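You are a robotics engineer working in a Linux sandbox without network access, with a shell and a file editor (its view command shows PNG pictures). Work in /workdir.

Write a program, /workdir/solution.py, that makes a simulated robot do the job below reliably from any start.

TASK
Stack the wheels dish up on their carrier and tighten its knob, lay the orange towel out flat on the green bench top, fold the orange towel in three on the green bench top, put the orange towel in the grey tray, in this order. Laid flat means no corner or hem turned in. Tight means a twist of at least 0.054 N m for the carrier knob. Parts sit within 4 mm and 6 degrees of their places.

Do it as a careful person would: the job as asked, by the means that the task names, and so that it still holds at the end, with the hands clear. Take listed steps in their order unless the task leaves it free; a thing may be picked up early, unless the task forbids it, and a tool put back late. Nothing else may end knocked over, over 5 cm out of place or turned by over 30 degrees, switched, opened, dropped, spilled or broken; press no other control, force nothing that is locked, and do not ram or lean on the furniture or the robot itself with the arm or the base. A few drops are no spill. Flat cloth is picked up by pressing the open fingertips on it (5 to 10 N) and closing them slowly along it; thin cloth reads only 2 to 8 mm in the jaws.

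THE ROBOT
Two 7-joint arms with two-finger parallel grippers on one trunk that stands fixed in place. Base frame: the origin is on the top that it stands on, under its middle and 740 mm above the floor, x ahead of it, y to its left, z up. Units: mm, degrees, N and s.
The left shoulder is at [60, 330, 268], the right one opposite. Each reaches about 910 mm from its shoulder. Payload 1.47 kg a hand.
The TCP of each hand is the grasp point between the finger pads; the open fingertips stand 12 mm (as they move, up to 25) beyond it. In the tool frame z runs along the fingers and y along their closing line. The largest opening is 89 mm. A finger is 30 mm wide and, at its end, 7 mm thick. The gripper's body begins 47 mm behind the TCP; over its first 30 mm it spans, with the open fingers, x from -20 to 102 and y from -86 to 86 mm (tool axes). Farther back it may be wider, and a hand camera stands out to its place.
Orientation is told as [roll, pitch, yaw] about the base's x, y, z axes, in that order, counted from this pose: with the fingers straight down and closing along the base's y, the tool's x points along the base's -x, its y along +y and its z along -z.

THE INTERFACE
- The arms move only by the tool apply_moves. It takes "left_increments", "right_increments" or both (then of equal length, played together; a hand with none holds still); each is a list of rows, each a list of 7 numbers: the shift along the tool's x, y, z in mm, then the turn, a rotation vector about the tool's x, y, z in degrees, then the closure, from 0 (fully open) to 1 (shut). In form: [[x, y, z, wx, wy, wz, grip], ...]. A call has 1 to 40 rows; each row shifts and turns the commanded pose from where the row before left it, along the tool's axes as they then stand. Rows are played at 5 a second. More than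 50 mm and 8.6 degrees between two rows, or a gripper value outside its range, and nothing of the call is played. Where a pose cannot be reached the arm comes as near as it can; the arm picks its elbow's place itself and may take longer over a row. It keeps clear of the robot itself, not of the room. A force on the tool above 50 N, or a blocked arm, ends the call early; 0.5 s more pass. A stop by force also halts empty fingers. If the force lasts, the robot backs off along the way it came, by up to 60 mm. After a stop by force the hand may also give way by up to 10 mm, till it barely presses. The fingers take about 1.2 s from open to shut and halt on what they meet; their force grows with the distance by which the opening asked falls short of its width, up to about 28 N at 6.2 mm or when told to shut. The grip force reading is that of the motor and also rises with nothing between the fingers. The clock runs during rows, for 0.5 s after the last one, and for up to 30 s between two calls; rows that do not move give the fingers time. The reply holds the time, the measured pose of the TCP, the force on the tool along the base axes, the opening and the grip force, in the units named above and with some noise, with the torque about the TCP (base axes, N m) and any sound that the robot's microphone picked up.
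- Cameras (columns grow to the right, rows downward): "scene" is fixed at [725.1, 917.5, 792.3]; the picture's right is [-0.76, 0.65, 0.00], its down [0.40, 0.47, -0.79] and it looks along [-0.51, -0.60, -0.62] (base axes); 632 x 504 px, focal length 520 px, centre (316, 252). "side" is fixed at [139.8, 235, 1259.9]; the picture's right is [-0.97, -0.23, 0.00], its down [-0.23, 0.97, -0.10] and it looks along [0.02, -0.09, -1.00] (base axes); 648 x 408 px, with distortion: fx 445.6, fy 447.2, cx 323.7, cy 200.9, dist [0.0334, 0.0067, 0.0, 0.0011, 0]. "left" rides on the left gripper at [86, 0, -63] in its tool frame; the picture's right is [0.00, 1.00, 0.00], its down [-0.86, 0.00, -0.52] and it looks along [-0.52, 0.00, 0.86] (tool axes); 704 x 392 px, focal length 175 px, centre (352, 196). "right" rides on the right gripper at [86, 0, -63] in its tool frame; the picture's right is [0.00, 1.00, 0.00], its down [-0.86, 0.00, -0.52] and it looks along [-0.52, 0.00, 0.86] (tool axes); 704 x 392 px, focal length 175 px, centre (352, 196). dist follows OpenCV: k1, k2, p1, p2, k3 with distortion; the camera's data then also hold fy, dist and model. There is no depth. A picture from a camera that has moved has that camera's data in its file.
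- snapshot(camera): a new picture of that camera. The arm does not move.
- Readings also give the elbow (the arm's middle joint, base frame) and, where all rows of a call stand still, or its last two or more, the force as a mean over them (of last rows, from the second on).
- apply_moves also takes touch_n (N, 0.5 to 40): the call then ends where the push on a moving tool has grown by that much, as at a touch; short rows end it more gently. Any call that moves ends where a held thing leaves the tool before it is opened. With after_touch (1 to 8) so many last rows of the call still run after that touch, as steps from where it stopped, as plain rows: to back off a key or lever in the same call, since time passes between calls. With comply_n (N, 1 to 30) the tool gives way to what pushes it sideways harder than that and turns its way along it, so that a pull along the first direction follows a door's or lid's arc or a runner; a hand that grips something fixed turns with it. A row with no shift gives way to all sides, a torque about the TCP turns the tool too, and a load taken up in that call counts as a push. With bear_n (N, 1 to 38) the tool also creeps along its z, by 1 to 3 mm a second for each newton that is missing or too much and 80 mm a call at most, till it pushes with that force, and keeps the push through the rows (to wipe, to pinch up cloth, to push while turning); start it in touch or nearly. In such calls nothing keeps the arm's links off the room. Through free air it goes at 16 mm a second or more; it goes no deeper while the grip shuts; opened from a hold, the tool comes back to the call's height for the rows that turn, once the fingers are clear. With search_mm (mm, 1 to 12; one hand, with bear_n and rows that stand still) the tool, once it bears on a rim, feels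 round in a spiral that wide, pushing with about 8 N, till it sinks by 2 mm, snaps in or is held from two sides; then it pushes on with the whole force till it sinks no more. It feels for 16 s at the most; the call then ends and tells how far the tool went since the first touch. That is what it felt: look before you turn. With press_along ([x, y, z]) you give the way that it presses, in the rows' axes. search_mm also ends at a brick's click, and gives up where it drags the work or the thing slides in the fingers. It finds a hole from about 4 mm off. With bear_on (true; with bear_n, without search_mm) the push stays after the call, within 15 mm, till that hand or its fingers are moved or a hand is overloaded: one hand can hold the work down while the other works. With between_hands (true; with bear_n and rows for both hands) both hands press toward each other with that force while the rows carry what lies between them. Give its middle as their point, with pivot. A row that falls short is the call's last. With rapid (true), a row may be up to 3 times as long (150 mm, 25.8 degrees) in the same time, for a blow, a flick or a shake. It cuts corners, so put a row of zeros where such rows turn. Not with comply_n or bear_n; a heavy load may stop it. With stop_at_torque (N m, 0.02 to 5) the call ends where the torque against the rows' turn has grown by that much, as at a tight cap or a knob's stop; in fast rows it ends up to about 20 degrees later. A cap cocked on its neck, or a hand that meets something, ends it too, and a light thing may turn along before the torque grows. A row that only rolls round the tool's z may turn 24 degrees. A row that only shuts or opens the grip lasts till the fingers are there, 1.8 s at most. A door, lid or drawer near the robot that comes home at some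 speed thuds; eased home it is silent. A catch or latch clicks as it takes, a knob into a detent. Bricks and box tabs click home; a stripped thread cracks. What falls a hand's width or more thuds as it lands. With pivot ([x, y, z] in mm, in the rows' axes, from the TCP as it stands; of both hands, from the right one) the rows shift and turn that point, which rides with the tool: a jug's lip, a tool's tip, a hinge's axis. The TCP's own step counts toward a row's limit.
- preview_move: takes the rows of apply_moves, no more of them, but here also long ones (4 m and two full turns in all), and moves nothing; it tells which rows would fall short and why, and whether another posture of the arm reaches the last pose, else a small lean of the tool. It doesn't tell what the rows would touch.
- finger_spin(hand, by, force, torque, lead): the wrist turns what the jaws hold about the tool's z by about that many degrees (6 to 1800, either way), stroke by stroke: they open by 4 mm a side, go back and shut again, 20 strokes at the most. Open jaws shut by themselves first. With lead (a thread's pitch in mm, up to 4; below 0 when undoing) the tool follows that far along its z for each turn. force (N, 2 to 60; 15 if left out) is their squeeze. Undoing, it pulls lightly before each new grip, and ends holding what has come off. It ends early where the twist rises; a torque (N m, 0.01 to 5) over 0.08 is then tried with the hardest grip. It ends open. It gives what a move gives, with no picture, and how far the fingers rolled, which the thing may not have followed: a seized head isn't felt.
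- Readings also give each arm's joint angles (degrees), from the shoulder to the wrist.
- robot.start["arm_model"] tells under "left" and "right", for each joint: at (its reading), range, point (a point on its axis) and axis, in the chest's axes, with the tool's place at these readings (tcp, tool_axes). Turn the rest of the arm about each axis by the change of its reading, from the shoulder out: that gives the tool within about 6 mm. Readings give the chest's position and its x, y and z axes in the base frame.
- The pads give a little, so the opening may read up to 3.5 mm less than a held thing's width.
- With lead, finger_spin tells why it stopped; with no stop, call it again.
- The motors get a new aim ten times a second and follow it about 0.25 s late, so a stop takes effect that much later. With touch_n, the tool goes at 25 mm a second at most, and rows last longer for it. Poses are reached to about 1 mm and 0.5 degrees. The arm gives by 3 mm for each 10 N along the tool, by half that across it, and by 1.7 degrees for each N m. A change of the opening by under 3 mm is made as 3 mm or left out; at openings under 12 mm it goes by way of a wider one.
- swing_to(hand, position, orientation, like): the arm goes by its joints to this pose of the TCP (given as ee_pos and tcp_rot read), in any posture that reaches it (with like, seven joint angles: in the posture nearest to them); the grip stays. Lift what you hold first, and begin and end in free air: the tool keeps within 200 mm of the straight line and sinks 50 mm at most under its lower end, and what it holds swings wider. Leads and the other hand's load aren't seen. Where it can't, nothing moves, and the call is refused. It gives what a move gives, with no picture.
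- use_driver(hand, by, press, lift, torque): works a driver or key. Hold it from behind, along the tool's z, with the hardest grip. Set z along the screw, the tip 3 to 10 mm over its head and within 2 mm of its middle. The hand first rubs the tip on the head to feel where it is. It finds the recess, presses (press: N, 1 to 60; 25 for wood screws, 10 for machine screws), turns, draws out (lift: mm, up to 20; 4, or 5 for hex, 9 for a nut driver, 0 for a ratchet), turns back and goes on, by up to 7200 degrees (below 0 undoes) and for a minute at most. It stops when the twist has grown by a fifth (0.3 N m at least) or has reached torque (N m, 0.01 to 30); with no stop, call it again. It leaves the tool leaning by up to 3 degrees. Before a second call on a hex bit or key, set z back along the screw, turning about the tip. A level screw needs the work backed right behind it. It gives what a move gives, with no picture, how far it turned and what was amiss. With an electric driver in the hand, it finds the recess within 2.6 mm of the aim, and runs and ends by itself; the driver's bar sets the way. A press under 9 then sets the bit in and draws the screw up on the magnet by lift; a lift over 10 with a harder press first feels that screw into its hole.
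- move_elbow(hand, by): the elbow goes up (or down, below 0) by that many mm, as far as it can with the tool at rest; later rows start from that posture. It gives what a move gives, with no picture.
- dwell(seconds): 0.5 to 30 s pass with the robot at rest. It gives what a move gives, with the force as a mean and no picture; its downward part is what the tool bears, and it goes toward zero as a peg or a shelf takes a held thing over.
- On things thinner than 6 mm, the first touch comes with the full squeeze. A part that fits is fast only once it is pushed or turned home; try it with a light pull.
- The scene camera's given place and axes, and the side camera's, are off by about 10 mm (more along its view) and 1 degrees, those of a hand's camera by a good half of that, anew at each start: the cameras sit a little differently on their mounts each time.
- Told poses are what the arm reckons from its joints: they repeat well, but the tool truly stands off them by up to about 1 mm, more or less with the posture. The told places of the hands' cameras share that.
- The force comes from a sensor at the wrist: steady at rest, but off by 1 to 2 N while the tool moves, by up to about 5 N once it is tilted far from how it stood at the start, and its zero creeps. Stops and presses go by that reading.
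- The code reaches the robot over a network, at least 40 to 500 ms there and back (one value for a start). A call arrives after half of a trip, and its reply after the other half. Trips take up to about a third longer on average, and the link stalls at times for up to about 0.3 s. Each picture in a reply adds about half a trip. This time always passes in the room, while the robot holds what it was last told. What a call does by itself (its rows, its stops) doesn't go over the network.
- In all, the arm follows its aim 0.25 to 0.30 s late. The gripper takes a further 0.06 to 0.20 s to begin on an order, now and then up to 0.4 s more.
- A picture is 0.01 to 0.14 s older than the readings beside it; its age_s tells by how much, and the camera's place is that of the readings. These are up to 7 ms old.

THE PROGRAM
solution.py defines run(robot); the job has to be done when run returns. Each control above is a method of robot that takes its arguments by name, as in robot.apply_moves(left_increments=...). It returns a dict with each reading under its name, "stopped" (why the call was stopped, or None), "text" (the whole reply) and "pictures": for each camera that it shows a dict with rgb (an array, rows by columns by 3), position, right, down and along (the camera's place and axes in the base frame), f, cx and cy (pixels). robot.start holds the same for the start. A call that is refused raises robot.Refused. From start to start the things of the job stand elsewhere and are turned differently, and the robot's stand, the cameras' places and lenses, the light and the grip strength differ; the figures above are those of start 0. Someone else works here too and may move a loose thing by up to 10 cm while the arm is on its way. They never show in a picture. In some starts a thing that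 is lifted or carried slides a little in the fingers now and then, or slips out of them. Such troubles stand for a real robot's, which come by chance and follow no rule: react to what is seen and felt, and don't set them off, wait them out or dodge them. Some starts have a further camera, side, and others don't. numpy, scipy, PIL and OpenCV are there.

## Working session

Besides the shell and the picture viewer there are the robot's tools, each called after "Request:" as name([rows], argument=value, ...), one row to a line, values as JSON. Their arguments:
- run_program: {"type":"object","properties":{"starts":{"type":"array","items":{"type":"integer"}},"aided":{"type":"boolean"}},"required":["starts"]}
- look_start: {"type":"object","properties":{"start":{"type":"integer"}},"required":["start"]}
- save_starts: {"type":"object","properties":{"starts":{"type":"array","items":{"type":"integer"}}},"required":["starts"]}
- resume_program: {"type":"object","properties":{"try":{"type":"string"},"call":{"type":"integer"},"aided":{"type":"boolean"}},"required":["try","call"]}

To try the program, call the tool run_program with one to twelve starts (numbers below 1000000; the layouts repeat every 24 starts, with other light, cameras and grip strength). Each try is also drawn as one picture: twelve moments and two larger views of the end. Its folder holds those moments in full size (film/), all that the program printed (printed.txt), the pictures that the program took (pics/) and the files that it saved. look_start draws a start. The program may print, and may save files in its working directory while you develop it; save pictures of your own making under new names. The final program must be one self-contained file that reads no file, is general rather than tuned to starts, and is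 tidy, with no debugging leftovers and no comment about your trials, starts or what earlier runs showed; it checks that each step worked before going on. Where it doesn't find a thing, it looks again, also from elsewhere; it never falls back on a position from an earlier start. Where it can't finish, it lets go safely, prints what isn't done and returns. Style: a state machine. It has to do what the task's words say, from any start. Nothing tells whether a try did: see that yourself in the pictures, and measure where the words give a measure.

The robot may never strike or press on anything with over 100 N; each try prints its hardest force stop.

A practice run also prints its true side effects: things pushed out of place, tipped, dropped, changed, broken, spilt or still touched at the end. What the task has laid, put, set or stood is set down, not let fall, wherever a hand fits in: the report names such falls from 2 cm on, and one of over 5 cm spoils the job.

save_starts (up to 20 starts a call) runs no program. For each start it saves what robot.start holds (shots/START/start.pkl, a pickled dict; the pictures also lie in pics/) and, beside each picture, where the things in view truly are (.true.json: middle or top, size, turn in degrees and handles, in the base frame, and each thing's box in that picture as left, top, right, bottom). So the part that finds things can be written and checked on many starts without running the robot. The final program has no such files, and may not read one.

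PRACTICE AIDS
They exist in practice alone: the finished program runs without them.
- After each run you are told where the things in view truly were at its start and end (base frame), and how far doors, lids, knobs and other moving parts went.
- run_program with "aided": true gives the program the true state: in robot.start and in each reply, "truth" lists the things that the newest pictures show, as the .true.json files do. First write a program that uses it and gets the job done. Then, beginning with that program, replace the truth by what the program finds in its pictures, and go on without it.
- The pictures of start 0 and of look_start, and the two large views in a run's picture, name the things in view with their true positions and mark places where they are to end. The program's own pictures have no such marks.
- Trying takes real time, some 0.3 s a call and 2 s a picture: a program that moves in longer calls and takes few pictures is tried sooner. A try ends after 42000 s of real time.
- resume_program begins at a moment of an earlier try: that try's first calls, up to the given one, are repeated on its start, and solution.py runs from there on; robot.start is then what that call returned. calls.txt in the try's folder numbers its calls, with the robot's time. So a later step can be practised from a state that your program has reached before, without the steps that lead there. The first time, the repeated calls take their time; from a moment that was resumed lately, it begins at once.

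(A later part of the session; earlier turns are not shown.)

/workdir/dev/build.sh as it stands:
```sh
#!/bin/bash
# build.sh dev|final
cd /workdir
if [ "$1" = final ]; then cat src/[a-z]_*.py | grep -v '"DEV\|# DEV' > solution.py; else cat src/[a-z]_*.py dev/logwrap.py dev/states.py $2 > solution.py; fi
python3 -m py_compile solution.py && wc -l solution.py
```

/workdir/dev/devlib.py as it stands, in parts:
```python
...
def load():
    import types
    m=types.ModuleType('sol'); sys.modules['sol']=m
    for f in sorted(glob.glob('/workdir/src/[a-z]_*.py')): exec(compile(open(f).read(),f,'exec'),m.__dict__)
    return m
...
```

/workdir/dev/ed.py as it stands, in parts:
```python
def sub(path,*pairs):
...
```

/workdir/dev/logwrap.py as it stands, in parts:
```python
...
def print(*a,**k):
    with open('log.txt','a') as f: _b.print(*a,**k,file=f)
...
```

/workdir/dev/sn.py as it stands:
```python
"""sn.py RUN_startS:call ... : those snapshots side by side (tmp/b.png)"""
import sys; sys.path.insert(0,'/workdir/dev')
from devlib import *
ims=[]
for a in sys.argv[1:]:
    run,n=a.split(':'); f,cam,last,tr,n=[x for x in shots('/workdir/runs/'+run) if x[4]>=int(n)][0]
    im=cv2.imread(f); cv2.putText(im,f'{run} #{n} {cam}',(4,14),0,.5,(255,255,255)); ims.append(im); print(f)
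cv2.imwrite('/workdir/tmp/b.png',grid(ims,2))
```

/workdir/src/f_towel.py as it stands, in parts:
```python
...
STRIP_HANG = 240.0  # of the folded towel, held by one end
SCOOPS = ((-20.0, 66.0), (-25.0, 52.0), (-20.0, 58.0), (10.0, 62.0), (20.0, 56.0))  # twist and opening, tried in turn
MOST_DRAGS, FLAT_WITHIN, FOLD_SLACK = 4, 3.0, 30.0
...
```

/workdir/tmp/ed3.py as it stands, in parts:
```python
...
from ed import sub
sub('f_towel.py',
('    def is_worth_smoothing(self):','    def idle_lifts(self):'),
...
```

```bash
cd /workdir; python3 dev/stowtab.py '03[1-8]_*' > tmp/st.txt; grep '^(' tmp/st.txt | cut -c1-260; python3 - <<'E'
import pickle,numpy as np
from collections import defaultdict
R=pickle.load(open('/workdir/tmp/stowtab.pkl','rb'))
D=defaultdict(list)
for r in R: D[r['twist'],r['op'],r['k']==0].append(r)
for k in sorted(D):
    c=[r for r in D[k] if r['res']]
    print(k,len(D[k]),'carried',len(c),'widths',sorted(int(r['res'][1]) for r in c))
E
```

```text
(-25, 52.0, -1) 14 carried 6 [5.2, 5.6, 5.9, 6.0, 6.1, 6.3, 6.7, 7.2, 7.7, 8.4, 8.8, 10.4, 10.5, 11.2]
(-25, 52.0, 1) 15 carried 4 [4.4, 4.7, 4.8, 5.6, 6.4, 6.5, 6.7, 6.8, 6.9, 8.9, 9.8, 10.4, 11.3, 11.6, 12.1]
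(-20, 58.0, -1) 2 carried 0 [4.0, 5.6]
(-20, 58.0, 1) 5 carried 2 [6.4, 6.8, 6.8, 10.4, 10.8]
(-20, 66.0, -1) 19 carried 6 [4.8, 4.9, 5.2, 5.2, 5.2, 6.3, 6.4, 6.8, 6.8, 7.1, 7.2, 9.2, 9.9, 9.9, 10.0, 10.4, 10.8, 10.9, 11.6]
(-20, 66.0, 1) 29 carried 12 [5.1, 5.5, 6.1, 6.5, 6.5, 6.5, 6.7, 6.7, 6.8, 6.9, 7.0, 7.5, 7.6, 7.6, 7.6, 7.7, 8.0, 8.1, 8.8, 8.8, 9.5, 10.0, 10.0, 10.5, 10.8, 11.2, 11.6, 12.1, 12.4]
(10, 62.0, -1) 1 carried 1 [6.8]
(10, 62.0, 1) 7 carried 4 [4.4, 6.7, 6.8, 6.8, 7.2, 9.6, 10.0]
(20, 56.0, -1) 13 carried 6 [5.6, 5.6, 6.4, 6.8, 6.8, 7.2, 7.2, 7.7, 7.7, 8.9, 10.4, 11.5, 13.7]
(20, 56.0, 1) 47 carried 15 [3.5, 4.4, 4.7, 4.8, 5.1, 5.2, 5.3, 5.5, 5.9, 5.9, 5.9, 6.0, 6.3, 6.4, 6.4, 6.5, 6.5, 6.7, 6.7, 6.8, 6.8, 6.8, 7.1, 7.2, 7.2, 7.3, 7.3, 7.6, 7.6, 7.9, 8.2, 8.5, 8.8, 9.0, 9.7, 9.9, 9.9, 10.2, 10.4, 10.8, 10.9, 11.3, 11.9, 12.0, 12.3
(30, 70.0, -1) 1 carried 1 [6.5]
(30, 70.0, 1) 11 carried 6 [4.0, 4.8, 4.9, 5.2, 5.9, 6.5, 6.6, 6.8, 7.2, 7.4, 9.0]
(-25, 52.0, False) 29 carried 10 widths [125, 127, 127, 127, 128, 129, 129, 133, 133, 146]
(-20, 58.0, False) 7 carried 2 widths [125, 135]
(-20, 66.0, False) 36 carried 16 widths [122, 124, 125, 126, 126, 126, 128, 128, 134, 138, 138, 141, 142, 143, 144, 151]
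(-20, 66.0, True) 12 carried 2 widths [127, 128]
(10, 62.0, False) 8 carried 5 widths [125, 127, 127, 128, 134]
(20, 56.0, False) 3 carried 1 widths [131]
(20, 56.0, True) 57 carried 20 widths [123, 123, 125, 125, 125, 127, 128, 129, 129, 129, 131, 134, 134, 136, 140, 143, 151, 152, 159, 161]
(30, 70.0, False) 12 carried 7 widths [122, 128, 134, 136, 137, 141, 147]
```

```bash
cd /workdir; python3 - <<'E'
import sys; sys.path.insert(0,'dev')
from ed import sub
sub('f_towel.py',
'''SCOOPS = ((-20.0, 66.0), (-25.0, 52.0), (-20.0, 58.0), (10.0, 62.0), (20.0, 56.0))''',
'''SCOOPS = ((10.0, 62.0), (-25.0, 52.0), (-20.0, 66.0), (20.0, 56.0), (-20.0, 58.0))''')
E
dev/build.sh dev
```

```text
2569 solution.py
```

Request:
run_program(starts=[300,301,302,303,304,305,306,307,328,330,331,316], aided=true)

```text
start 300: the program ran to its end; ended at 540 s after 283 calls; force stops 0; side effects: none; picture: runs/040_start300/film.png
truly, at the start (base frame, mm): wheel carrier middle [103.0, -188.0, 64.0], turned 147.0 degrees; dish wheel middle [487.0, 12.0, 13.0], turned 143.0 degrees; dish wheel middle [351.0, 277.0, 13.0], turned 60.0 degrees; dish wheel middle [467.0, 114.0, 13.0], turned 1.0 degrees; dish wheel middle [203.0, 97.0, 13.0], turned -126.0 degrees; carrier knob middle [321.0, -97.0, 9.0], turned -14.0 degrees; orange towel middle [350.0, -281.0, 14.0], its own corners [[249.0, -380.0, 1.0], [257.0, -306.0, 1.0], [497.0, -196.0, 1.0], [455.0, -385.0, 1.0]], 43% lying open; green bench top top [180.0, -220.0, 0.0], turned 90.0 degrees; grey tray top [204.0, -606.0, 4.0], turned 105.0 degrees; grey tray middle [204.0, -606.0, 13.0], turned 105.0 degrees
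truly, at the end (base frame, mm): wheel carrier middle [102.0, -184.0, 64.0], turned 41.0 degrees; dish wheel middle [102.0, -183.0, 53.0], turned 70.0 degrees; dish wheel middle [102.0, -184.0, 105.0], turned -48.0 degrees; dish wheel middle [102.0, -184.0, 79.0], turned -103.0 degrees; dish wheel middle [102.0, -183.0, 27.0], turned -87.0 degrees; carrier knob middle [102.0, -184.0, 126.0], turned -102.0 degrees; orange towel middle [197.0, -600.0, 9.0], its own corners [[56.0, -590.0, 5.0], [296.0, -543.0, 5.0], [338.0, -615.0, 5.0], [103.0, -678.0, 18.0]], 34% lying open; green bench top top [180.0, -220.0, 0.0], turned 90.0 degrees; grey tray top [204.0, -606.0, 4.0], turned 105.0 degrees; grey tray middle [204.0, -606.0, 13.0], turned 105.0 degrees

start 301: the program ran to its end; ended at 523 s after 252 calls; force stops 0; side effects: none; picture: runs/040_start301/film.png
truly, at the start (base frame, mm): wheel carrier middle [464.0, 24.0, 64.0], turned -158.0 degrees; dish wheel middle [441.0, 208.0, 13.0], turned -109.0 degrees; dish wheel middle [149.0, 162.0, 13.0], turned 136.0 degrees; dish wheel middle [165.0, -70.0, 13.0], turned -64.0 degrees; dish wheel middle [280.0, 218.0, 13.0], turned -10.0 degrees; carrier knob middle [306.0, 1.0, 9.0], turned -109.0 degrees; orange towel middle [285.0, -279.0, 18.0], its own corners [[206.0, -377.0, 1.0], [206.0, -268.0, 1.0], [430.0, -231.0, 2.0], [366.0, -371.0, 2.0]], 34% lying open; green bench top top [180.0, -220.0, 0.0], turned 90.0 degrees; grey tray top [334.0, -504.0, 4.0], turned 79.0 degrees; grey tray middle [334.0, -504.0, 13.0], turned 79.0 degrees
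truly, at the end (base frame, mm): wheel carrier middle [465.0, 24.0, 64.0], turned -170.0 degrees; dish wheel middle [465.0, 23.0, 27.0], turned -121.0 degrees; dish wheel middle [465.0, 23.0, 105.0], turned 125.0 degrees; dish wheel middle [465.0, 23.0, 79.0], turned -76.0 degrees; dish wheel middle [465.0, 23.0, 53.0], turned -30.0 degrees; carrier knob middle [465.0, 24.0, 126.0], turned -146.0 degrees; orange towel middle [347.0, -502.0, 7.0], its own corners [[220.0, -438.0, 12.0], [466.0, -451.0, 11.0], [470.0, -569.0, 6.0], [222.0, -549.0, 5.0]], 34% lying open; green bench top top [180.0, -220.0, 0.0], turned 90.0 degrees; grey tray top [334.0, -504.0, 4.0], turned 79.0 degrees; grey tray middle [334.0, -504.0, 13.0], turned 79.0 degrees

start 302: the program ran to its end; ended at 698 s after 359 calls; force stops 0; side effects: none; picture: runs/040_start302/film.png
truly, at the start (base frame, mm): wheel carrier middle [204.0, -80.0, 64.0], turned 125.0 degrees; dish wheel middle [389.0, 33.0, 13.0], turned -143.0 degrees; dish wheel middle [485.0, 49.0, 13.0], turned 61.0 degrees; dish wheel middle [103.0, 46.0, 13.0], turned 128.0 degrees; dish wheel middle [202.0, 193.0, 13.0], turned 82.0 degrees; carrier knob middle [350.0, 205.0, 9.0], turned 18.0 degrees; orange towel middle [266.0, -286.0, 15.0], its own corners [[221.0, -344.0, 1.0], [170.0, -252.0, 1.0], [435.0, -252.0, 1.0], [299.0, -427.0, 1.0]], 42% lying open; green bench top top [180.0, -220.0, 0.0], turned 90.0 degrees; grey tray top [302.0, -621.0, 4.0], turned 63.0 degrees; grey tray middle [302.0, -621.0, 13.0], turned 63.0 degrees
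truly, at the end (base frame, mm): wheel carrier middle [202.0, -80.0, 64.0], turned 107.0 degrees; dish wheel middle [202.0, -79.0, 27.0], turned 43.0 degrees; dish wheel middle [202.0, -79.0, 79.0], turned 44.0 degrees; dish wheel middle [202.0, -79.0, 105.0], turned 112.0 degrees; dish wheel middle [202.0, -79.0, 53.0], turned 65.0 degrees; carrier knob middle [202.0, -80.0, 126.0], turned -177.0 degrees; orange towel middle [303.0, -613.0, 9.0], its own corners [[208.0, -513.0, 18.0], [433.0, -613.0, 17.0], [383.0, -715.0, 5.0], [169.0, -603.0, 5.0]], 33% lying open; green bench top top [180.0, -220.0, 0.0], turned 90.0 degrees; grey tray top [302.0, -621.0, 4.0], turned 63.0 degrees; grey tray middle [302.0, -621.0, 13.0], turned 63.0 degrees

start 303: the program ran to its end; ended at 467 s after 247 calls; force stops 0; side effects: none; picture: runs/040_start303/film.png
truly, at the start (base frame, mm): wheel carrier middle [371.0, 210.0, 64.0], turned -95.0 degrees; dish wheel middle [263.0, 99.0, 13.0], turned 64.0 degrees; dish wheel middle [417.0, 39.0, 13.0], turned -107.0 degrees; dish wheel middle [47.0, 112.0, 13.0], turned -126.0 degrees; dish wheel middle [147.0, 8.0, 13.0], turned 47.0 degrees; carrier knob middle [229.0, 25.0, 9.0], turned -174.0 degrees; orange towel middle [313.0, -204.0, 17.0], its own corners [[302.0, -294.0, 1.0], [219.0, -233.0, 1.0], [415.0, -74.0, 1.0], [402.0, -297.0, 1.0]], 39% lying open; green bench top top [180.0, -120.0, 0.0], turned 90.0 degrees; grey tray top [333.0, -469.0, 4.0], turned 106.0 degrees; grey tray middle [333.0, -469.0, 13.0], turned 106.0 degrees
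truly, at the end (base frame, mm): wheel carrier middle [371.0, 211.0, 64.0], turned -96.0 degrees; dish wheel middle [370.0, 211.0, 27.0], turned 64.0 degrees; dish wheel middle [371.0, 211.0, 53.0], turned -109.0 degrees; dish wheel middle [371.0, 211.0, 105.0], turned -164.0 degrees; dish wheel middle [372.0, 211.0, 79.0], turned 47.0 degrees; carrier knob middle [371.0, 211.0, 126.0], turned 55.0 degrees; orange towel middle [328.0, -466.0, 7.0], its own corners [[189.0, -448.0, 7.0], [435.0, -379.0, 8.0], [457.0, -486.0, 5.0], [226.0, -558.0, 5.0]], 34% lying open; green bench top top [180.0, -120.0, 0.0], turned 90.0 degrees; grey tray top [333.0, -469.0, 4.0], turned 106.0 degrees; grey tray middle [333.0, -469.0, 13.0], turned 106.0 degrees

start 304: the program ran to its end; ended at 2049 s after 794 calls; force stops 0; side effects: none; picture: runs/040_start304/film.png
truly, at the start (base frame, mm): wheel carrier middle [274.0, 118.0, 64.0], turned 174.0 degrees; dish wheel middle [376.0, 146.0, 13.0], turned 117.0 degrees; dish wheel middle [111.0, 148.0, 13.0], turned 115.0 degrees; dish wheel middle [391.0, 258.0, 13.0], turned 171.0 degrees; dish wheel middle [235.0, 271.0, 13.0], turned 29.0 degrees; carrier knob middle [305.0, 295.0, 9.0], turned -177.0 degrees; orange towel middle [272.0, -52.0, 18.0], its own corners [[221.0, -162.0, 23.0], [183.0, -71.0, 1.0], [388.0, 66.0, 1.0], [327.0, -77.0, 3.0]], 38% lying open; green bench top top [180.0, -20.0, 0.0], turned 90.0 degrees; grey tray top [336.0, -381.0, 4.0], turned 94.0 degrees; grey tray middle [336.0, -381.0, 13.0], turned 94.0 degrees
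truly, at the end (base frame, mm): wheel carrier middle [272.0, 117.0, 64.0], turned 163.0 degrees; dish wheel middle [272.0, 117.0, 27.0], turned 137.0 degrees; dish wheel middle [272.0, 117.0, 105.0], turned 106.0 degrees; dish wheel middle [272.0, 117.0, 79.0], turned 159.0 degrees; dish wheel middle [272.0, 117.0, 53.0], turned 20.0 degrees; carrier knob middle [272.0, 117.0, 126.0], turned -5.0 degrees; orange towel middle [345.0, -390.0, 10.0], its own corners [[478.0, -417.0, 8.0], [231.0, -426.0, 5.0], [208.0, -334.0, 5.0], [451.0, -325.0, 20.0]], 37% lying open; green bench top top [180.0, -20.0, 0.0], turned 90.0 degrees; grey tray top [336.0, -381.0, 4.0], turned 94.0 degrees; grey tray middle [336.0, -381.0, 13.0], turned 94.0 degrees

start 305: the program ran to its end; ended at 1661 s after 860 calls; force stops 0; side effects: none; picture: runs/040_start305/film.png
truly, at the start (base frame, mm): wheel carrier middle [243.0, 199.0, 64.0], turned -69.0 degrees; dish wheel middle [124.0, 443.0, 13.0], turned 173.0 degrees; dish wheel middle [435.0, 227.0, 13.0], turned 37.0 degrees; dish wheel middle [260.0, 397.0, 13.0], turned 84.0 degrees; dish wheel middle [351.0, 328.0, 13.0], turned 2.0 degrees; carrier knob middle [138.0, 192.0, 9.0], turned -94.0 degrees; orange towel middle [278.0, -47.0, 19.0], its own corners [[225.0, -120.0, 1.0], [178.0, -27.0, 1.0], [440.0, -18.0, 1.0], [314.0, -175.0, 30.0]], 35% lying open; green bench top top [180.0, -20.0, 0.0], turned 90.0 degrees; grey tray top [329.0, -264.0, 4.0], turned 96.0 degrees; grey tray middle [329.0, -264.0, 13.0], turned 96.0 degrees
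truly, at the end (base frame, mm): wheel carrier middle [243.0, 198.0, 64.0], turned -80.0 degrees; dish wheel middle [242.0, 198.0, 105.0], turned 22.0 degrees; dish wheel middle [243.0, 198.0, 53.0], turned 13.0 degrees; dish wheel middle [243.0, 198.0, 79.0], turned 107.0 degrees; dish wheel middle [243.0, 197.0, 27.0], turned -8.0 degrees; carrier knob middle [243.0, 198.0, 126.0], turned 68.0 degrees; orange towel middle [327.0, -270.0, 9.0], its own corners [[201.0, -257.0, 5.0], [433.0, -213.0, 23.0], [455.0, -316.0, 5.0], [240.0, -284.0, 19.0]], 34% lying open; green bench top top [180.0, -20.0, 0.0], turned 90.0 degrees; grey tray top [329.0, -264.0, 4.0], turned 96.0 degrees; grey tray middle [329.0, -264.0, 13.0], turned 96.0 degrees

start 306: the program ran to its end; ended at 799 s after 382 calls; force stops 0; side effects: none; picture: runs/040_start306/film.png
truly, at the start (base frame, mm): wheel carrier middle [250.0, 306.0, 64.0], turned 151.0 degrees; dish wheel middle [448.0, 382.0, 13.0], turned 97.0 degrees; dish wheel middle [445.0, 555.0, 13.0], turned 169.0 degrees; dish wheel middle [417.0, 466.0, 13.0], turned -106.0 degrees; dish wheel middle [151.0, 604.0, 13.0], turned -32.0 degrees; carrier knob middle [154.0, 419.0, 9.0], turned -125.0 degrees; orange towel middle [358.0, 129.0, 13.0], its own corners [[251.0, 24.0, 1.0], [254.0, 136.0, 1.0], [518.0, 213.0, 1.0], [425.0, 101.0, 26.0]], 42% lying open; green bench top top [180.0, 180.0, 0.0], turned 90.0 degrees; grey tray top [264.0, -128.0, 4.0], turned 94.0 degrees; grey tray middle [264.0, -128.0, 13.0], turned 94.0 degrees
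truly, at the end (base frame, mm): wheel carrier middle [250.0, 304.0, 64.0], turned 141.0 degrees; dish wheel middle [250.0, 305.0, 53.0], turned 86.0 degrees; dish wheel middle [249.0, 304.0, 79.0], turned 158.0 degrees; dish wheel middle [250.0, 304.0, 27.0], turned 163.0 degrees; dish wheel middle [249.0, 304.0, 105.0], turned -41.0 degrees; carrier knob middle [250.0, 304.0, 126.0], turned 88.0 degrees; orange towel middle [270.0, -138.0, 9.0], its own corners [[410.0, -171.0, 5.0], [155.0, -198.0, 5.0], [144.0, -89.0, 25.0], [386.0, -79.0, 19.0]], 34% lying open; green bench top top [180.0, 180.0, 0.0], turned 90.0 degrees; grey tray top [264.0, -128.0, 4.0], turned 94.0 degrees

start 307: the program ran to its end; ended at 1440 s after 604 calls; force stops 0; side effects: none; picture: runs/040_start307/film.png
truly, at the start (base frame, mm): wheel carrier middle [271.0, 59.0, 64.0], turned 132.0 degrees; dish wheel middle [511.0, 117.0, 13.0], turned 156.0 degrees; dish wheel middle [313.0, 324.0, 13.0], turned 135.0 degrees; dish wheel middle [115.0, 223.0, 13.0], turned 29.0 degrees; dish wheel middle [400.0, 27.0, 13.0], turned 126.0 degrees; carrier knob middle [215.0, 162.0, 9.0], turned -162.0 degrees; orange towel middle [361.0, -149.0, 16.0], its own corners [[301.0, -225.0, 1.0], [275.0, -125.0, 1.0], [490.0, -141.0, 2.0], [407.0, -275.0, 1.0]], 40% lying open; green bench top top [180.0, -120.0, 0.0], turned 90.0 degrees; grey tray top [245.0, -521.0, 4.0], turned 95.0 degrees
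truly, at the end (base frame, mm): wheel carrier middle [271.0, 59.0, 64.0], turned 96.0 degrees; dish wheel middle [271.0, 58.0, 53.0], turned 120.0 degrees; dish wheel middle [272.0, 59.0, 79.0], turned 111.0 degrees; dish wheel middle [272.0, 59.0, 105.0], turned 6.0 degrees; dish wheel middle [271.0, 59.0, 27.0], turned 92.0 degrees; carrier knob middle [271.0, 59.0, 126.0], turned 47.0 degrees; orange towel middle [222.0, -518.0, 9.0], its own corners [[342.0, -466.0, 8.0], [113.0, -519.0, 7.0], [100.0, -584.0, 30.0], [345.0, -573.0, 5.0]], 39% lying open; green bench top top [180.0, -120.0, 0.0], turned 90.0 degrees; grey tray top [245.0, -521.0, 4.0], turned 95.0 degrees; grey tray middle [245.0, -521.0, 13.0], turned 95.0 degrees

start 328: the program ran to its end; ended at 900 s after 425 calls; force stops 0; side effects: none; picture: runs/040_start328/film.png
truly, at the start (base frame, mm): wheel carrier middle [274.0, 118.0, 64.0], turned 174.0 degrees; dish wheel middle [376.0, 146.0, 13.0], turned 117.0 degrees; dish wheel middle [111.0, 148.0, 13.0], turned 115.0 degrees; dish wheel middle [391.0, 258.0, 13.0], turned 171.0 degrees; dish wheel middle [235.0, 271.0, 13.0], turned 29.0 degrees; carrier knob middle [305.0, 295.0, 9.0], turned -177.0 degrees; orange towel middle [272.0, -52.0, 18.0], its own corners [[221.0, -162.0, 23.0], [183.0, -71.0, 1.0], [388.0, 66.0, 1.0], [327.0, -77.0, 3.0]], 38% lying open; green bench top top [180.0, -20.0, 0.0], turned 90.0 degrees; grey tray top [336.0, -381.0, 4.0], turned 94.0 degrees; grey tray middle [336.0, -381.0, 13.0], turned 94.0 degrees
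truly, at the end (base frame, mm): wheel carrier middle [272.0, 118.0, 64.0], turned 139.0 degrees; dish wheel middle [272.0, 118.0, 27.0], turned 119.0 degrees; dish wheel middle [272.0, 118.0, 105.0], turned 80.0 degrees; dish wheel middle [271.0, 118.0, 79.0], turned 142.0 degrees; dish wheel middle [271.0, 118.0, 53.0], turned -6.0 degrees; carrier knob middle [272.0, 118.0, 126.0], turned -36.0 degrees; orange towel middle [335.0, -371.0, 9.0], its own corners [[219.0, -448.0, 16.0], [460.0, -405.0, 20.0], [454.0, -298.0, 11.0], [214.0, -357.0, 5.0]], 33% lying open; green bench top top [180.0, -20.0, 0.0], turned 90.0 degrees; grey tray top [334.0, -382.0, 4.0], turned 94.0 degrees; grey tray middle [334.0, -382.0, 13.0], turned 94.0 degrees

start 330: the program ran to its end; ended at 1962 s after 841 calls; force stops 0; side effects: none; picture: runs/040_start330/film.png
truly, at the start (base frame, mm): wheel carrier middle [250.0, 306.0, 64.0], turned 151.0 degrees; dish wheel middle [448.0, 382.0, 13.0], turned 97.0 degrees; dish wheel middle [445.0, 555.0, 13.0], turned 169.0 degrees; dish wheel middle [417.0, 466.0, 13.0], turned -106.0 degrees; dish wheel middle [151.0, 604.0, 13.0], turned -32.0 degrees; carrier knob middle [154.0, 419.0, 9.0], turned -125.0 degrees; orange towel middle [358.0, 129.0, 13.0], its own corners [[251.0, 24.0, 1.0], [254.0, 136.0, 1.0], [518.0, 213.0, 1.0], [425.0, 101.0, 26.0]], 42% lying open; green bench top top [180.0, 180.0, 0.0], turned 90.0 degrees; grey tray top [264.0, -128.0, 4.0], turned 94.0 degrees; grey tray middle [264.0, -128.0, 13.0], turned 94.0 degrees
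truly, at the end (base frame, mm): wheel carrier middle [254.0, 305.0, 64.0], turned 141.0 degrees; dish wheel middle [255.0, 305.0, 53.0], turned 86.0 degrees; dish wheel middle [255.0, 305.0, 79.0], turned 159.0 degrees; dish wheel middle [254.0, 305.0, 27.0], turned 164.0 degrees; dish wheel middle [254.0, 305.0, 105.0], turned -42.0 degrees; carrier knob middle [254.0, 305.0, 126.0], turned 86.0 degrees; orange towel middle [260.0, -119.0, 10.0], its own corners [[391.0, -62.0, 13.0], [160.0, -92.0, 5.0], [149.0, -197.0, 19.0], [381.0, -141.0, 18.0]], 33% lying open; green bench top top [180.0, 180.0, 0.0], turned 90.0 degrees; grey tray top [264.0, -129.0, 4.0], turned 94.0 degrees

start 331: the program ran to its end; ended at 1182 s after 497 calls; force stops 0; side effects: none; picture: runs/040_start331/film.png
truly, at the start (base frame, mm): wheel carrier middle [271.0, 59.0, 64.0], turned 132.0 degrees; dish wheel middle [511.0, 117.0, 13.0], turned 156.0 degrees; dish wheel middle [313.0, 325.0, 13.0], turned 135.0 degrees; dish wheel middle [115.0, 223.0, 13.0], turned 29.0 degrees; dish wheel middle [400.0, 27.0, 13.0], turned 126.0 degrees; carrier knob middle [215.0, 162.0, 9.0], turned -162.0 degrees; orange towel middle [361.0, -149.0, 16.0], its own corners [[301.0, -225.0, 1.0], [275.0, -125.0, 1.0], [490.0, -141.0, 2.0], [407.0, -275.0, 1.0]], 40% lying open; green bench top top [180.0, -120.0, 0.0], turned 90.0 degrees; grey tray top [245.0, -521.0, 4.0], turned 95.0 degrees; grey tray middle [245.0, -521.0, 13.0], turned 95.0 degrees
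truly, at the end (base frame, mm): wheel carrier middle [271.0, 59.0, 64.0], turned 120.0 degrees; dish wheel middle [271.0, 59.0, 53.0], turned 143.0 degrees; dish wheel middle [272.0, 59.0, 79.0], turned 126.0 degrees; dish wheel middle [272.0, 59.0, 105.0], turned 16.0 degrees; dish wheel middle [271.0, 59.0, 27.0], turned 112.0 degrees; carrier knob middle [271.0, 59.0, 126.0], turned 72.0 degrees; orange towel middle [267.0, -513.0, 9.0], its own corners [[389.0, -454.0, 24.0], [140.0, -468.0, 18.0], [135.0, -552.0, 8.0], [384.0, -542.0, 5.0]], 34% lying open; green bench top top [180.0, -120.0, 0.0], turned 90.0 degrees; grey tray top [264.0, -523.0, 4.0], turned 95.0 degrees; grey tray middle [264.0, -523.0, 13.0], turned 95.0 degrees

start 316: the program ran to its end; ended at 2833 s after 1039 calls; force stops 0; side effects: none; picture: runs/040_start316/film.png
truly, at the start (base frame, mm): wheel carrier middle [255.0, -54.0, 64.0], turned 163.0 degrees; dish wheel middle [375.0, -88.0, 13.0], turned 176.0 degrees; dish wheel middle [414.0, 238.0, 13.0], turned 67.0 degrees; dish wheel middle [114.0, -20.0, 13.0], turned 115.0 degrees; dish wheel middle [382.0, 45.0, 13.0], turned 124.0 degrees; carrier knob middle [497.0, 39.0, 9.0], turned 114.0 degrees; orange towel middle [309.0, -283.0, 18.0], its own corners [[263.0, -345.0, 1.0], [210.0, -261.0, 1.0], [409.0, -270.0, 1.0], [319.0, -315.0, 6.0]], 30% lying open; green bench top top [180.0, -220.0, 0.0], turned 90.0 degrees; grey tray top [194.0, -545.0, 4.0], turned 95.0 degrees; grey tray middle [194.0, -545.0, 13.0], turned 95.0 degrees
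truly, at the end (base frame, mm): wheel carrier middle [255.0, -54.0, 64.0], turned 162.0 degrees; dish wheel middle [255.0, -54.0, 27.0], turned 176.0 degrees; dish wheel middle [255.0, -53.0, 79.0], turned 63.0 degrees; dish wheel middle [256.0, -54.0, 105.0], turned 110.0 degrees; dish wheel middle [255.0, -53.0, 53.0], turned 119.0 degrees; carrier knob middle [255.0, -54.0, 126.0], turned -108.0 degrees; orange towel middle [304.0, 180.0, 3.0], its own corners [[356.0, -24.0, 1.0], [499.0, 171.0, 11.0], [231.0, 383.0, 13.0], [170.0, 186.0, 1.0]], 85% lying open; green bench top top [180.0, -220.0, 0.0], turned 90.0 degrees; grey tray top [194.0, -545.0, 4.0], turned 95.0 degrees; grey tray middle [194.0, -545.0, 13.0], turned 95.0 degrees
```

```bash
cd /workdir; S="300 301 302 303 304 305 306 307 328 330 331 316"; python3 dev/tale.py 040 $S | fold -w 230; python3 dev/traypics.py 040
```

```text
300 @337.8 42 |#197 s187 94 (13) d45 97 (-2) FOLD#239 33 266x127 SC#251 w6.8 w6.0 STOW#267 275x132 35 {The job is done.}
301 @332.1 32 |#173 s172 93 (17) d45 97 (-3) FOLD#222 33 261x118 SC#231 w8.0 w7.1 STOW#241 263x122 33 {The job is done.}
302 {BRING_OVER_ROD: stopped in row 10 (left hand): the held thing left the} {BRING_OVER_ROD: the wheel slipped out} @427.6 43 |#246 s223 93 (6) d10 |#273 s229 96 (1) d40 97 (-2) FOLD#312 32 262x118 SC#324 w7.2 w6.9 STOW#336 262x1
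26 32 {The job is done.}
303 @264.5 39 |#156 s223 95 (10) d45 98 (-2) FOLD#207 33 262x118 SC#218 w7.9 w7.9 STOW#230 259x124 33 {The job is done.}
304 @326.5 37 |#174 s221 91 (36) d10 |#203 TURN s200 85 (71) d30 89 (70) |#243 TURN {LIFT_TOWEL: an arm fell short} 89 (71) |#270 TURN miss 85 (77) d20 87 (64) d20 89 (70) |#318 TURN s229 97 (4) d5 |#343 TURN s225 97 (3) d10 |#361
 s227 {LAY_TOWEL: there is no room for the elbow} REGAIN s227 FLIP 96 (10) d15 97 (6) d10 |#405 TURN s230 97 (1) d15 97 (2) FOLD#437 36 274x134 SC#446 w12.0 36 265x137 SC#460 w6.0 w4.7 36 264x137 SC#474 w4.7 36 268x135 SC#488 w6.8
 w4.4 36 257x139 SC#502 w3.9 36 256x139 SC#515 w12.0 36 246x151 |#529 s227 {LAY_TOWEL: there is no room for the elbow} REGAIN s227 FLIP 59 |#560 s169 FLIP 61 |#580 one s0 43 |#594 miss 45 |#605 {LIFT_TOWEL: stopped in row 10 (left
 hand): the held thing left the too} REGAIN s0 32 |#623 one s0 39 |#635 miss 39 |#645 40 |#654 one s0 30 |#669 s172 FLIP 80 |#687 s224 FLIP 95 |#706 s232 FLIP 93 (24) d15 96 (18) d0 |#735 TURN {LIFT_TOWEL: stopped in row 4 (right 
hand): the held thing left the too} REGAIN {REGAIN_TOWEL: there is no clear way for the arm} 94 (11) FOLD#761 34 270x128 SC#772 w7.3 w6.8 STOW#783 267x135 36 {The job is done.}
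305 {BRING_OVER_ROD: the wheel slipped out} {BRING_OVER_ROD: stopped in row 14 (left hand): the held thing left the} {BRING_OVER_ROD: stopped in row 10 (left hand): the held thing left the} {BRING_OVER_ROD: stopped in row 13 (left
 hand): the held thing left the} @511.4 35 |#278 {LIFT_TOWEL: stopped in row 6 (right hand): the held thing left the too} REGAIN s0 62 |#296 s231 87 (63) d15 92 (50) d15 93 (41) d15 94 (34) d10 |#383 TURN s220 89 (41) d25 89 (41) 
BRUSH15 89 (48) d40 90 (36) d20 89 (41) |#448 TURN s297 90 (40) |#468 {LIFT_TOWEL: there is no clear way for the arm} 89 (38) |#480 miss 89 (20) |#492 s229 94 (17) d45 97 (8) d45 97 (7) d45 97 (6) d45 97 (7) |#588 TURN s232 96 (23
) d45 96 (16) d45 97 (19) |#641 s222 95 (19) d35 98 (14) BRUSH22 98 (13) |#709 TURN s227 91 (24) d45 91 (21) |#741 TURN s226 98 (20) d45 98 (16) |#775 miss 95 (27) d45 98 (17) FOLD#804 34 277x124 SC#816 w10.1 33 270x125 SC#829 w4.
1 33 276x124 SC#841 w6.5 w6.5 STOW#849 264x131 33 {Not done: lay the towel out flat}
306 @338.2 42 |#188 s226 86 |#216 s226 81 |#236 s293 90 (17) |#253 s225 94 (6) d45 97 (1) d25 103 (0) FOLD#312 95 (14) d45 98 (1) FOLD#344 34 266x121 SC#353 w7.2 w6.4 STOW#370 266x126 34 {The job is done.}
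307 @340.2 40 |#174 s190 90 (22) d45 93 (24) |#230 s235 95 (9) d45 97 (-2) FOLD#267 35 280x136 |#279 s224 46 |#308 s236 96 (19) d45 97 (11) d45 97 (7) d45 98 (8) d45 98 (6) |#432 TURN s238 92 (25) d25 93 (15) d45 92 (17) |#499 TUR
N s298 96 (22) |#515 s222 96 (20) d5 FOLD#560 35 278x128 SC#573 w7.2 w6.8 STOW#585 277x144 40 {The job is done.}
328 @326.3 37 |#182 s226 91 (24) d10 |#204 TURN s169 83 |#218 s223 95 (18) d45 97 (9) d15 98 (7) d25 97 (6) d40 98 (6) |#303 s237 95 (17) d30 95 (18) BRUSH14 96 (9) d45 98 (-4) FOLD#363 32 257x117 SC#374 w13.3 33 259x120 SC#390 w9
.2 33 262x120 SC#400 w7.2 w6.4 STOW#412 257x124 33 {The job is done.}
330 @345.6 44 |#191 s232 {LAY_TOWEL: there is no room for the elbow} REGAIN s232 FLIP 63 |#217 one s0 58 |#227 s108 {LAY_TOWEL: there is no room for the elbow} REGAIN s108 FLIP {LAY_TOWEL: there is no room for the elbow} REGAIN s1
08 {LAY_TOWEL: there is no room for the elbow} REGAIN s108 78 |#254 s181 72 |#284 s320 93 (0) |#307 s222 104 |#336 s245 96 (8) d45 98 (4) d30 99 (4) d25 99 (3) FOLD#395 miss 102 (13) d10 |#409 TURN s240 107 |#427 s218 102 (16) d15
 97 (10) |#487 s215 104 |#504 s319 96 (13) |#526 s221 92 (30) d40 95 (28) BRUSH33 95 (29) |#568 TURN s228 86 (35) d0 FOLD#588 miss 92 (40) BRUSH13 95 |#603 one s0 42 |#615 s122 {LAY_TOWEL: there is no room for the elbow} REGAIN s1
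22 FLIP 61 |#640 s180 67 |#669 s173 77 |#699 s148 72 |#719 s317 95 (-2) |#734 s223 {LAY_TOWEL: there is no room for the elbow} REGAIN s223 FLIP 105 (3) d40 98 (2) FOLD#773 35 273x123 SC#790 w10.4 35 271x125 SC#805 w13.7 32 257x121
 SC#819 w5.9 w5.6 STOW#829 267x134 33 {The job is done.}
331 @305.0 41 |#147 s194 90 (23) d35 91 (22) |#195 s230 {CHECK_TOWEL: there is no clear way for the arm} 96 (3) d45 97 (0) d40 98 (-1) FOLD#277 32 264x117 SC#289 w8.1 w5.2 31 254x119 SC#307 w7.2 w6.8 STOW#319 269x134 33 33 270x134
 |#336 one s0 30 |#362 s224 53 |#395 s242 96 (14) d45 98 (0) FOLD#450 33 263x119 SC#461 w5.6 32 260x119 SC#477 w6.4 w6.0 STOW#486 267x134 35 {The job is done.}
316 @283.8 31 |#140 s174 63 |#158 s236 63 |#170 s326 93 (7) |#210 s217 93 (13) d25 95 (11) |#257 TURN s213 87 (55) d15 88 (50) |#289 TURN s307 86 (51) |#316 s227 73 |#342 miss 70 |#355 s233 63 |#370 one s0 35 |#388 s191 30 |#405 3
0 |#414 onemiss 32 |#424 32 |#434 s212 63 |#452 s195 86 (34) d45 92 (21) d15 94 (20) |#506 TURN s229 91 (37) d45 93 (34) BRUSH13 93 (34) |#567 TURN s317 88 (27) |#596 s244 80 |#610 s250 80 |#625 s224 89 (72) d25 92 (29) d15 93 (7)
 FOLD#696 33 262x118 SC#707 w10.4 32 258x119 SC#722 w6.5 w5.9 {SCOOP_TOWEL: a layer of the towel slipped out} 13 134x112 |#749 miss 13 |#761 14 |#774 one s0 25 |#795 {LIFT_TOWEL: the left arm fell short of its goal} 25 |#810 s128 
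27 |#828 one s0 33 |#845 s193 33 |#865 s204 36 |#891 one s0 25 |#904 s159 36 |#922 s168 74 |#934 s263 77 |#954 s179 70 |#967 s219 94 (13) d45 95 (14) |#997 s227 92 (12) d45 84 {Not done: lay the towel out flat, fold the towel in t
hree, put the tow}
```

View /workdir/tmp/a.png

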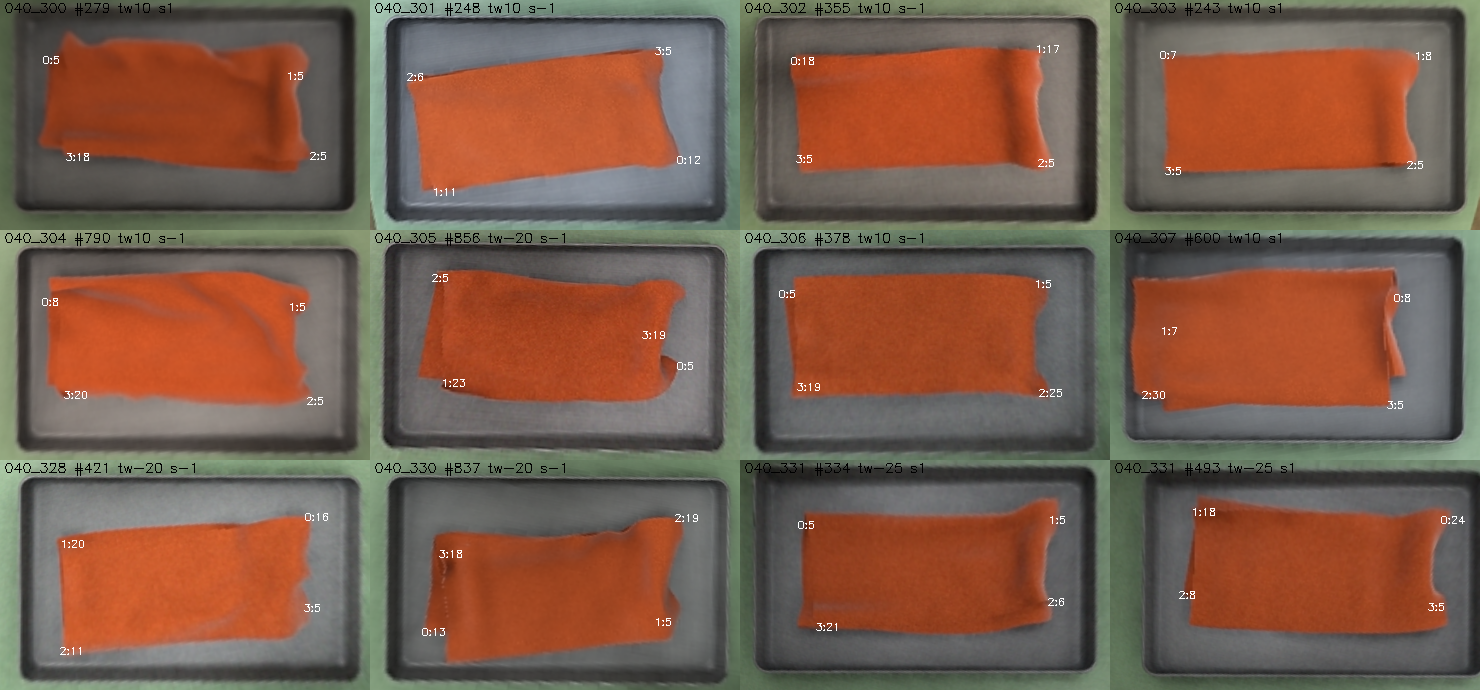

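```bash
cd /workdir; grep -n 'DEV outline\|CHECK_TOWEL\|FOLD_TOWEL\|DEV fold\|DEV site' runs/040_start306/log.txt | tail -22 | cut -c1-110; grep -B1 'DEV outline.* 10[0-9]\.\]' runs/040_start330/log.txt | cut -c1-100
```

```text
79:DEV outline [391.  87.  19. 341. 265.  81.] True
88:DEV site [420. 260.   0. 293.]
91:DEV CHECK_TOWEL 247 505.9 4 [249.57338722 303.55903339]
92:DEV outline [413. 245.  85. 357. 255.  90.] True
103:DEV site [345. 125.   5. 225.]
106:DEV CHECK_TOWEL 270 577.9 4 [249.57338722 303.55903339]
107:DEV outline [299. 112.   1. 343. 259.  94.] True
114:DEV CHECK_TOWEL 283 600.6 4 [249.57338722 303.55903339]
115:DEV outline [338. 114.   1. 354. 258.  97.] True
122:DEV CHECK_TOWEL 301 627.0 4 [249.57338722 303.55903339]
123:DEV outline [314. 113.   0. 368. 265. 103.] True
127:DEV FOLD_TOWEL 312 643.9 4 [249.57338722 303.55903339]
128:DEV fold 0 -14 223
132:DEV CHECK_TOWEL 323 676.4 4 [249.57338722 303.55903339]
133:DEV outline [308. 117.   1. 348. 262.  95.] True
140:DEV CHECK_TOWEL 338 702.8 4 [249.57338722 303.55903339]
141:DEV outline [348. 116.   2. 355. 258.  98.] True
145:DEV FOLD_TOWEL 344 711.6 4 [249.57338722 303.55903339]
146:DEV fold 2 -10 217
150:DEV CHECK_TOWEL 350 735.4 4 [249.57338722 303.55903339]
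151:DEV outline [472. 119. -89. 266. 121.  34.] True
167:DEV outline [ 273. -138.    4.  266.  126.   34.] True
DEV CHECK_TOWEL 333 721.1 4 [252.65149123 306.35544427]
DEV outline [332. 149.   1. 370. 281. 104.] True
--
DEV CHECK_TOWEL 402 876.8 4 [252.65149123 306.35544427]
DEV outline [341. 108.   2. 358. 272. 102.] True
--
DEV CHECK_TOWEL 424 937.4 4 [252.65149123 306.35544427]
DEV outline [298. 139.   9. 368. 280. 107.] True
--
DEV CHECK_TOWEL 451 1002.2 4 [252.65149123 306.35544427]
DEV outline [347. 108.   8. 359. 273. 102.] True
--
DEV CHECK_TOWEL 501 1106.0 4 [252.65149123 306.35544427]
DEV outline [352.  95.  12. 376. 276. 104.] True
--
DEV CHECK_TOWEL 751 1781.8 4 [252.65149123 306.35544427]
DEV outline [294. 122.   6. 366. 270. 105.] True
```

```bash
cd /workdir; python3 dev/sn.py 040_start306:301 040_start306:313 040_start330:333 040_start330:424 040_start330:451 040_start330:751; python3 dev/show.py 040_start306 312 323 lr | cut -c1-200
```

```text
/workdir/runs/040_start306/pics/350_right.png
/workdir/runs/040_start306/pics/367_left.png
/workdir/runs/040_start330/pics/384_right.png
/workdir/runs/040_start330/pics/480_right.png
/workdir/runs/040_start330/pics/508_right.png
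/workdir/runs/040_start330/pics/819_right.png
312 snap camera=right  
313 t=648 apply_ right=15 rapid=True |r [356.2 -639.9 241.6] [0 0 134] w15.9 F[0.1 0.2 0.6] Tz0.01 g0  
314 t=651 swing_ hand=left position=[358.7030992973688, 639.31611414562, 240.0] orientation=[0.0, 0.0, -133.99999999999997] like=[-46.0, 0.0, 0.0, 117.0, 0.0, 63.0, 0.0] |l [358.8 639.6 239.5] [-0 0 -
315 t=654 apply_ left=7 right=7 rapid=True |l [376.0 358.1 158.3] [-6 -11 153] w33.6 F[0.0 0.1 0.0] Tz-0.01 g0 |r [457.3 -250.5 156.6] [0 -0 110] w33.9 F[-0.1 0.1 0.4] Tz0.0 g0  
316 t=655 move_e hand=right by=250 |l [376.1 358.1 158.3] [-6 -11 153] w33.6 F[0.0 0.1 0.0] Tz0.0 g0 |r [457.3 -250.5 156.7] [0 0 110] w33.9 F[-0.2 0.2 0.3] Tz0.0 g0  right hand out of reach, approach
317 t=657 apply_ left=4 right=4 rapid=True |l [301.7 250.0 111.9] [-3 -19 112] w33.6 F[0.0 0.4 -0.1] Tz0.0 g0 |r [340.2 -57.6 108.7] [0 0 97] w33.9 F[-0.2 0.1 0.7] Tz0.0 g0  
318 t=658 move_e hand=right by=250 |l [301.5 250.2 111.7] [-3 -19 112] w33.6 F[0.0 0.3 0.0] Tz0.0 g0 |r [340.2 -57.6 108.7] [0 0 97] w33.9 F[0.0 0.1 0.6] Tz0.0 g0  right hand out of reach, approached 
319 t=659 apply_ left=3 right=3 rapid=True |l [252.5 218.7 87.7] [-0 -22 90] w33.6 F[0.3 0.1 0.0] Tz0.02 g0 |r [247.8 5.0 84.4] [0 0 90] w33.9 F[0.3 0.1 0.4] Tz0.0 g0  
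320 snap camera=left  
321 t=662 apply_ left=9 right=9 |l [252.9 217.6 28.7] [-0 -22 90] w33.9 F[1.3 1.4 8.3] Tz0.03 g1 |r [248.8 5.8 26.5] [0 -0 90] w33.9 F[-0.5 -0.7 5.6] Tz0.0 g0  
322 t=674 apply_ left=5 right=5 |l [252.9 216.4 29.4] [0 -22 90] w2.3 F[-1.8 1.1 14.4] Tz-0.02 g9 |r [248.9 6.1 26.6] [0 -0 90] w1.7 F[-0.3 1.2 5.5] Tz0.01 g28  
323 t=676 apply_ left=5 right=5 |l [252.2 218.8 95.9] [-0 -22 90] w33.6 F[0.0 0.4 -0.1] Tz-0.01 g0 |r [248.5 4.3 94.5] [0 -0 90] w33.6 F[0.2 0.2 0.5] Tz0.0 g0  
```

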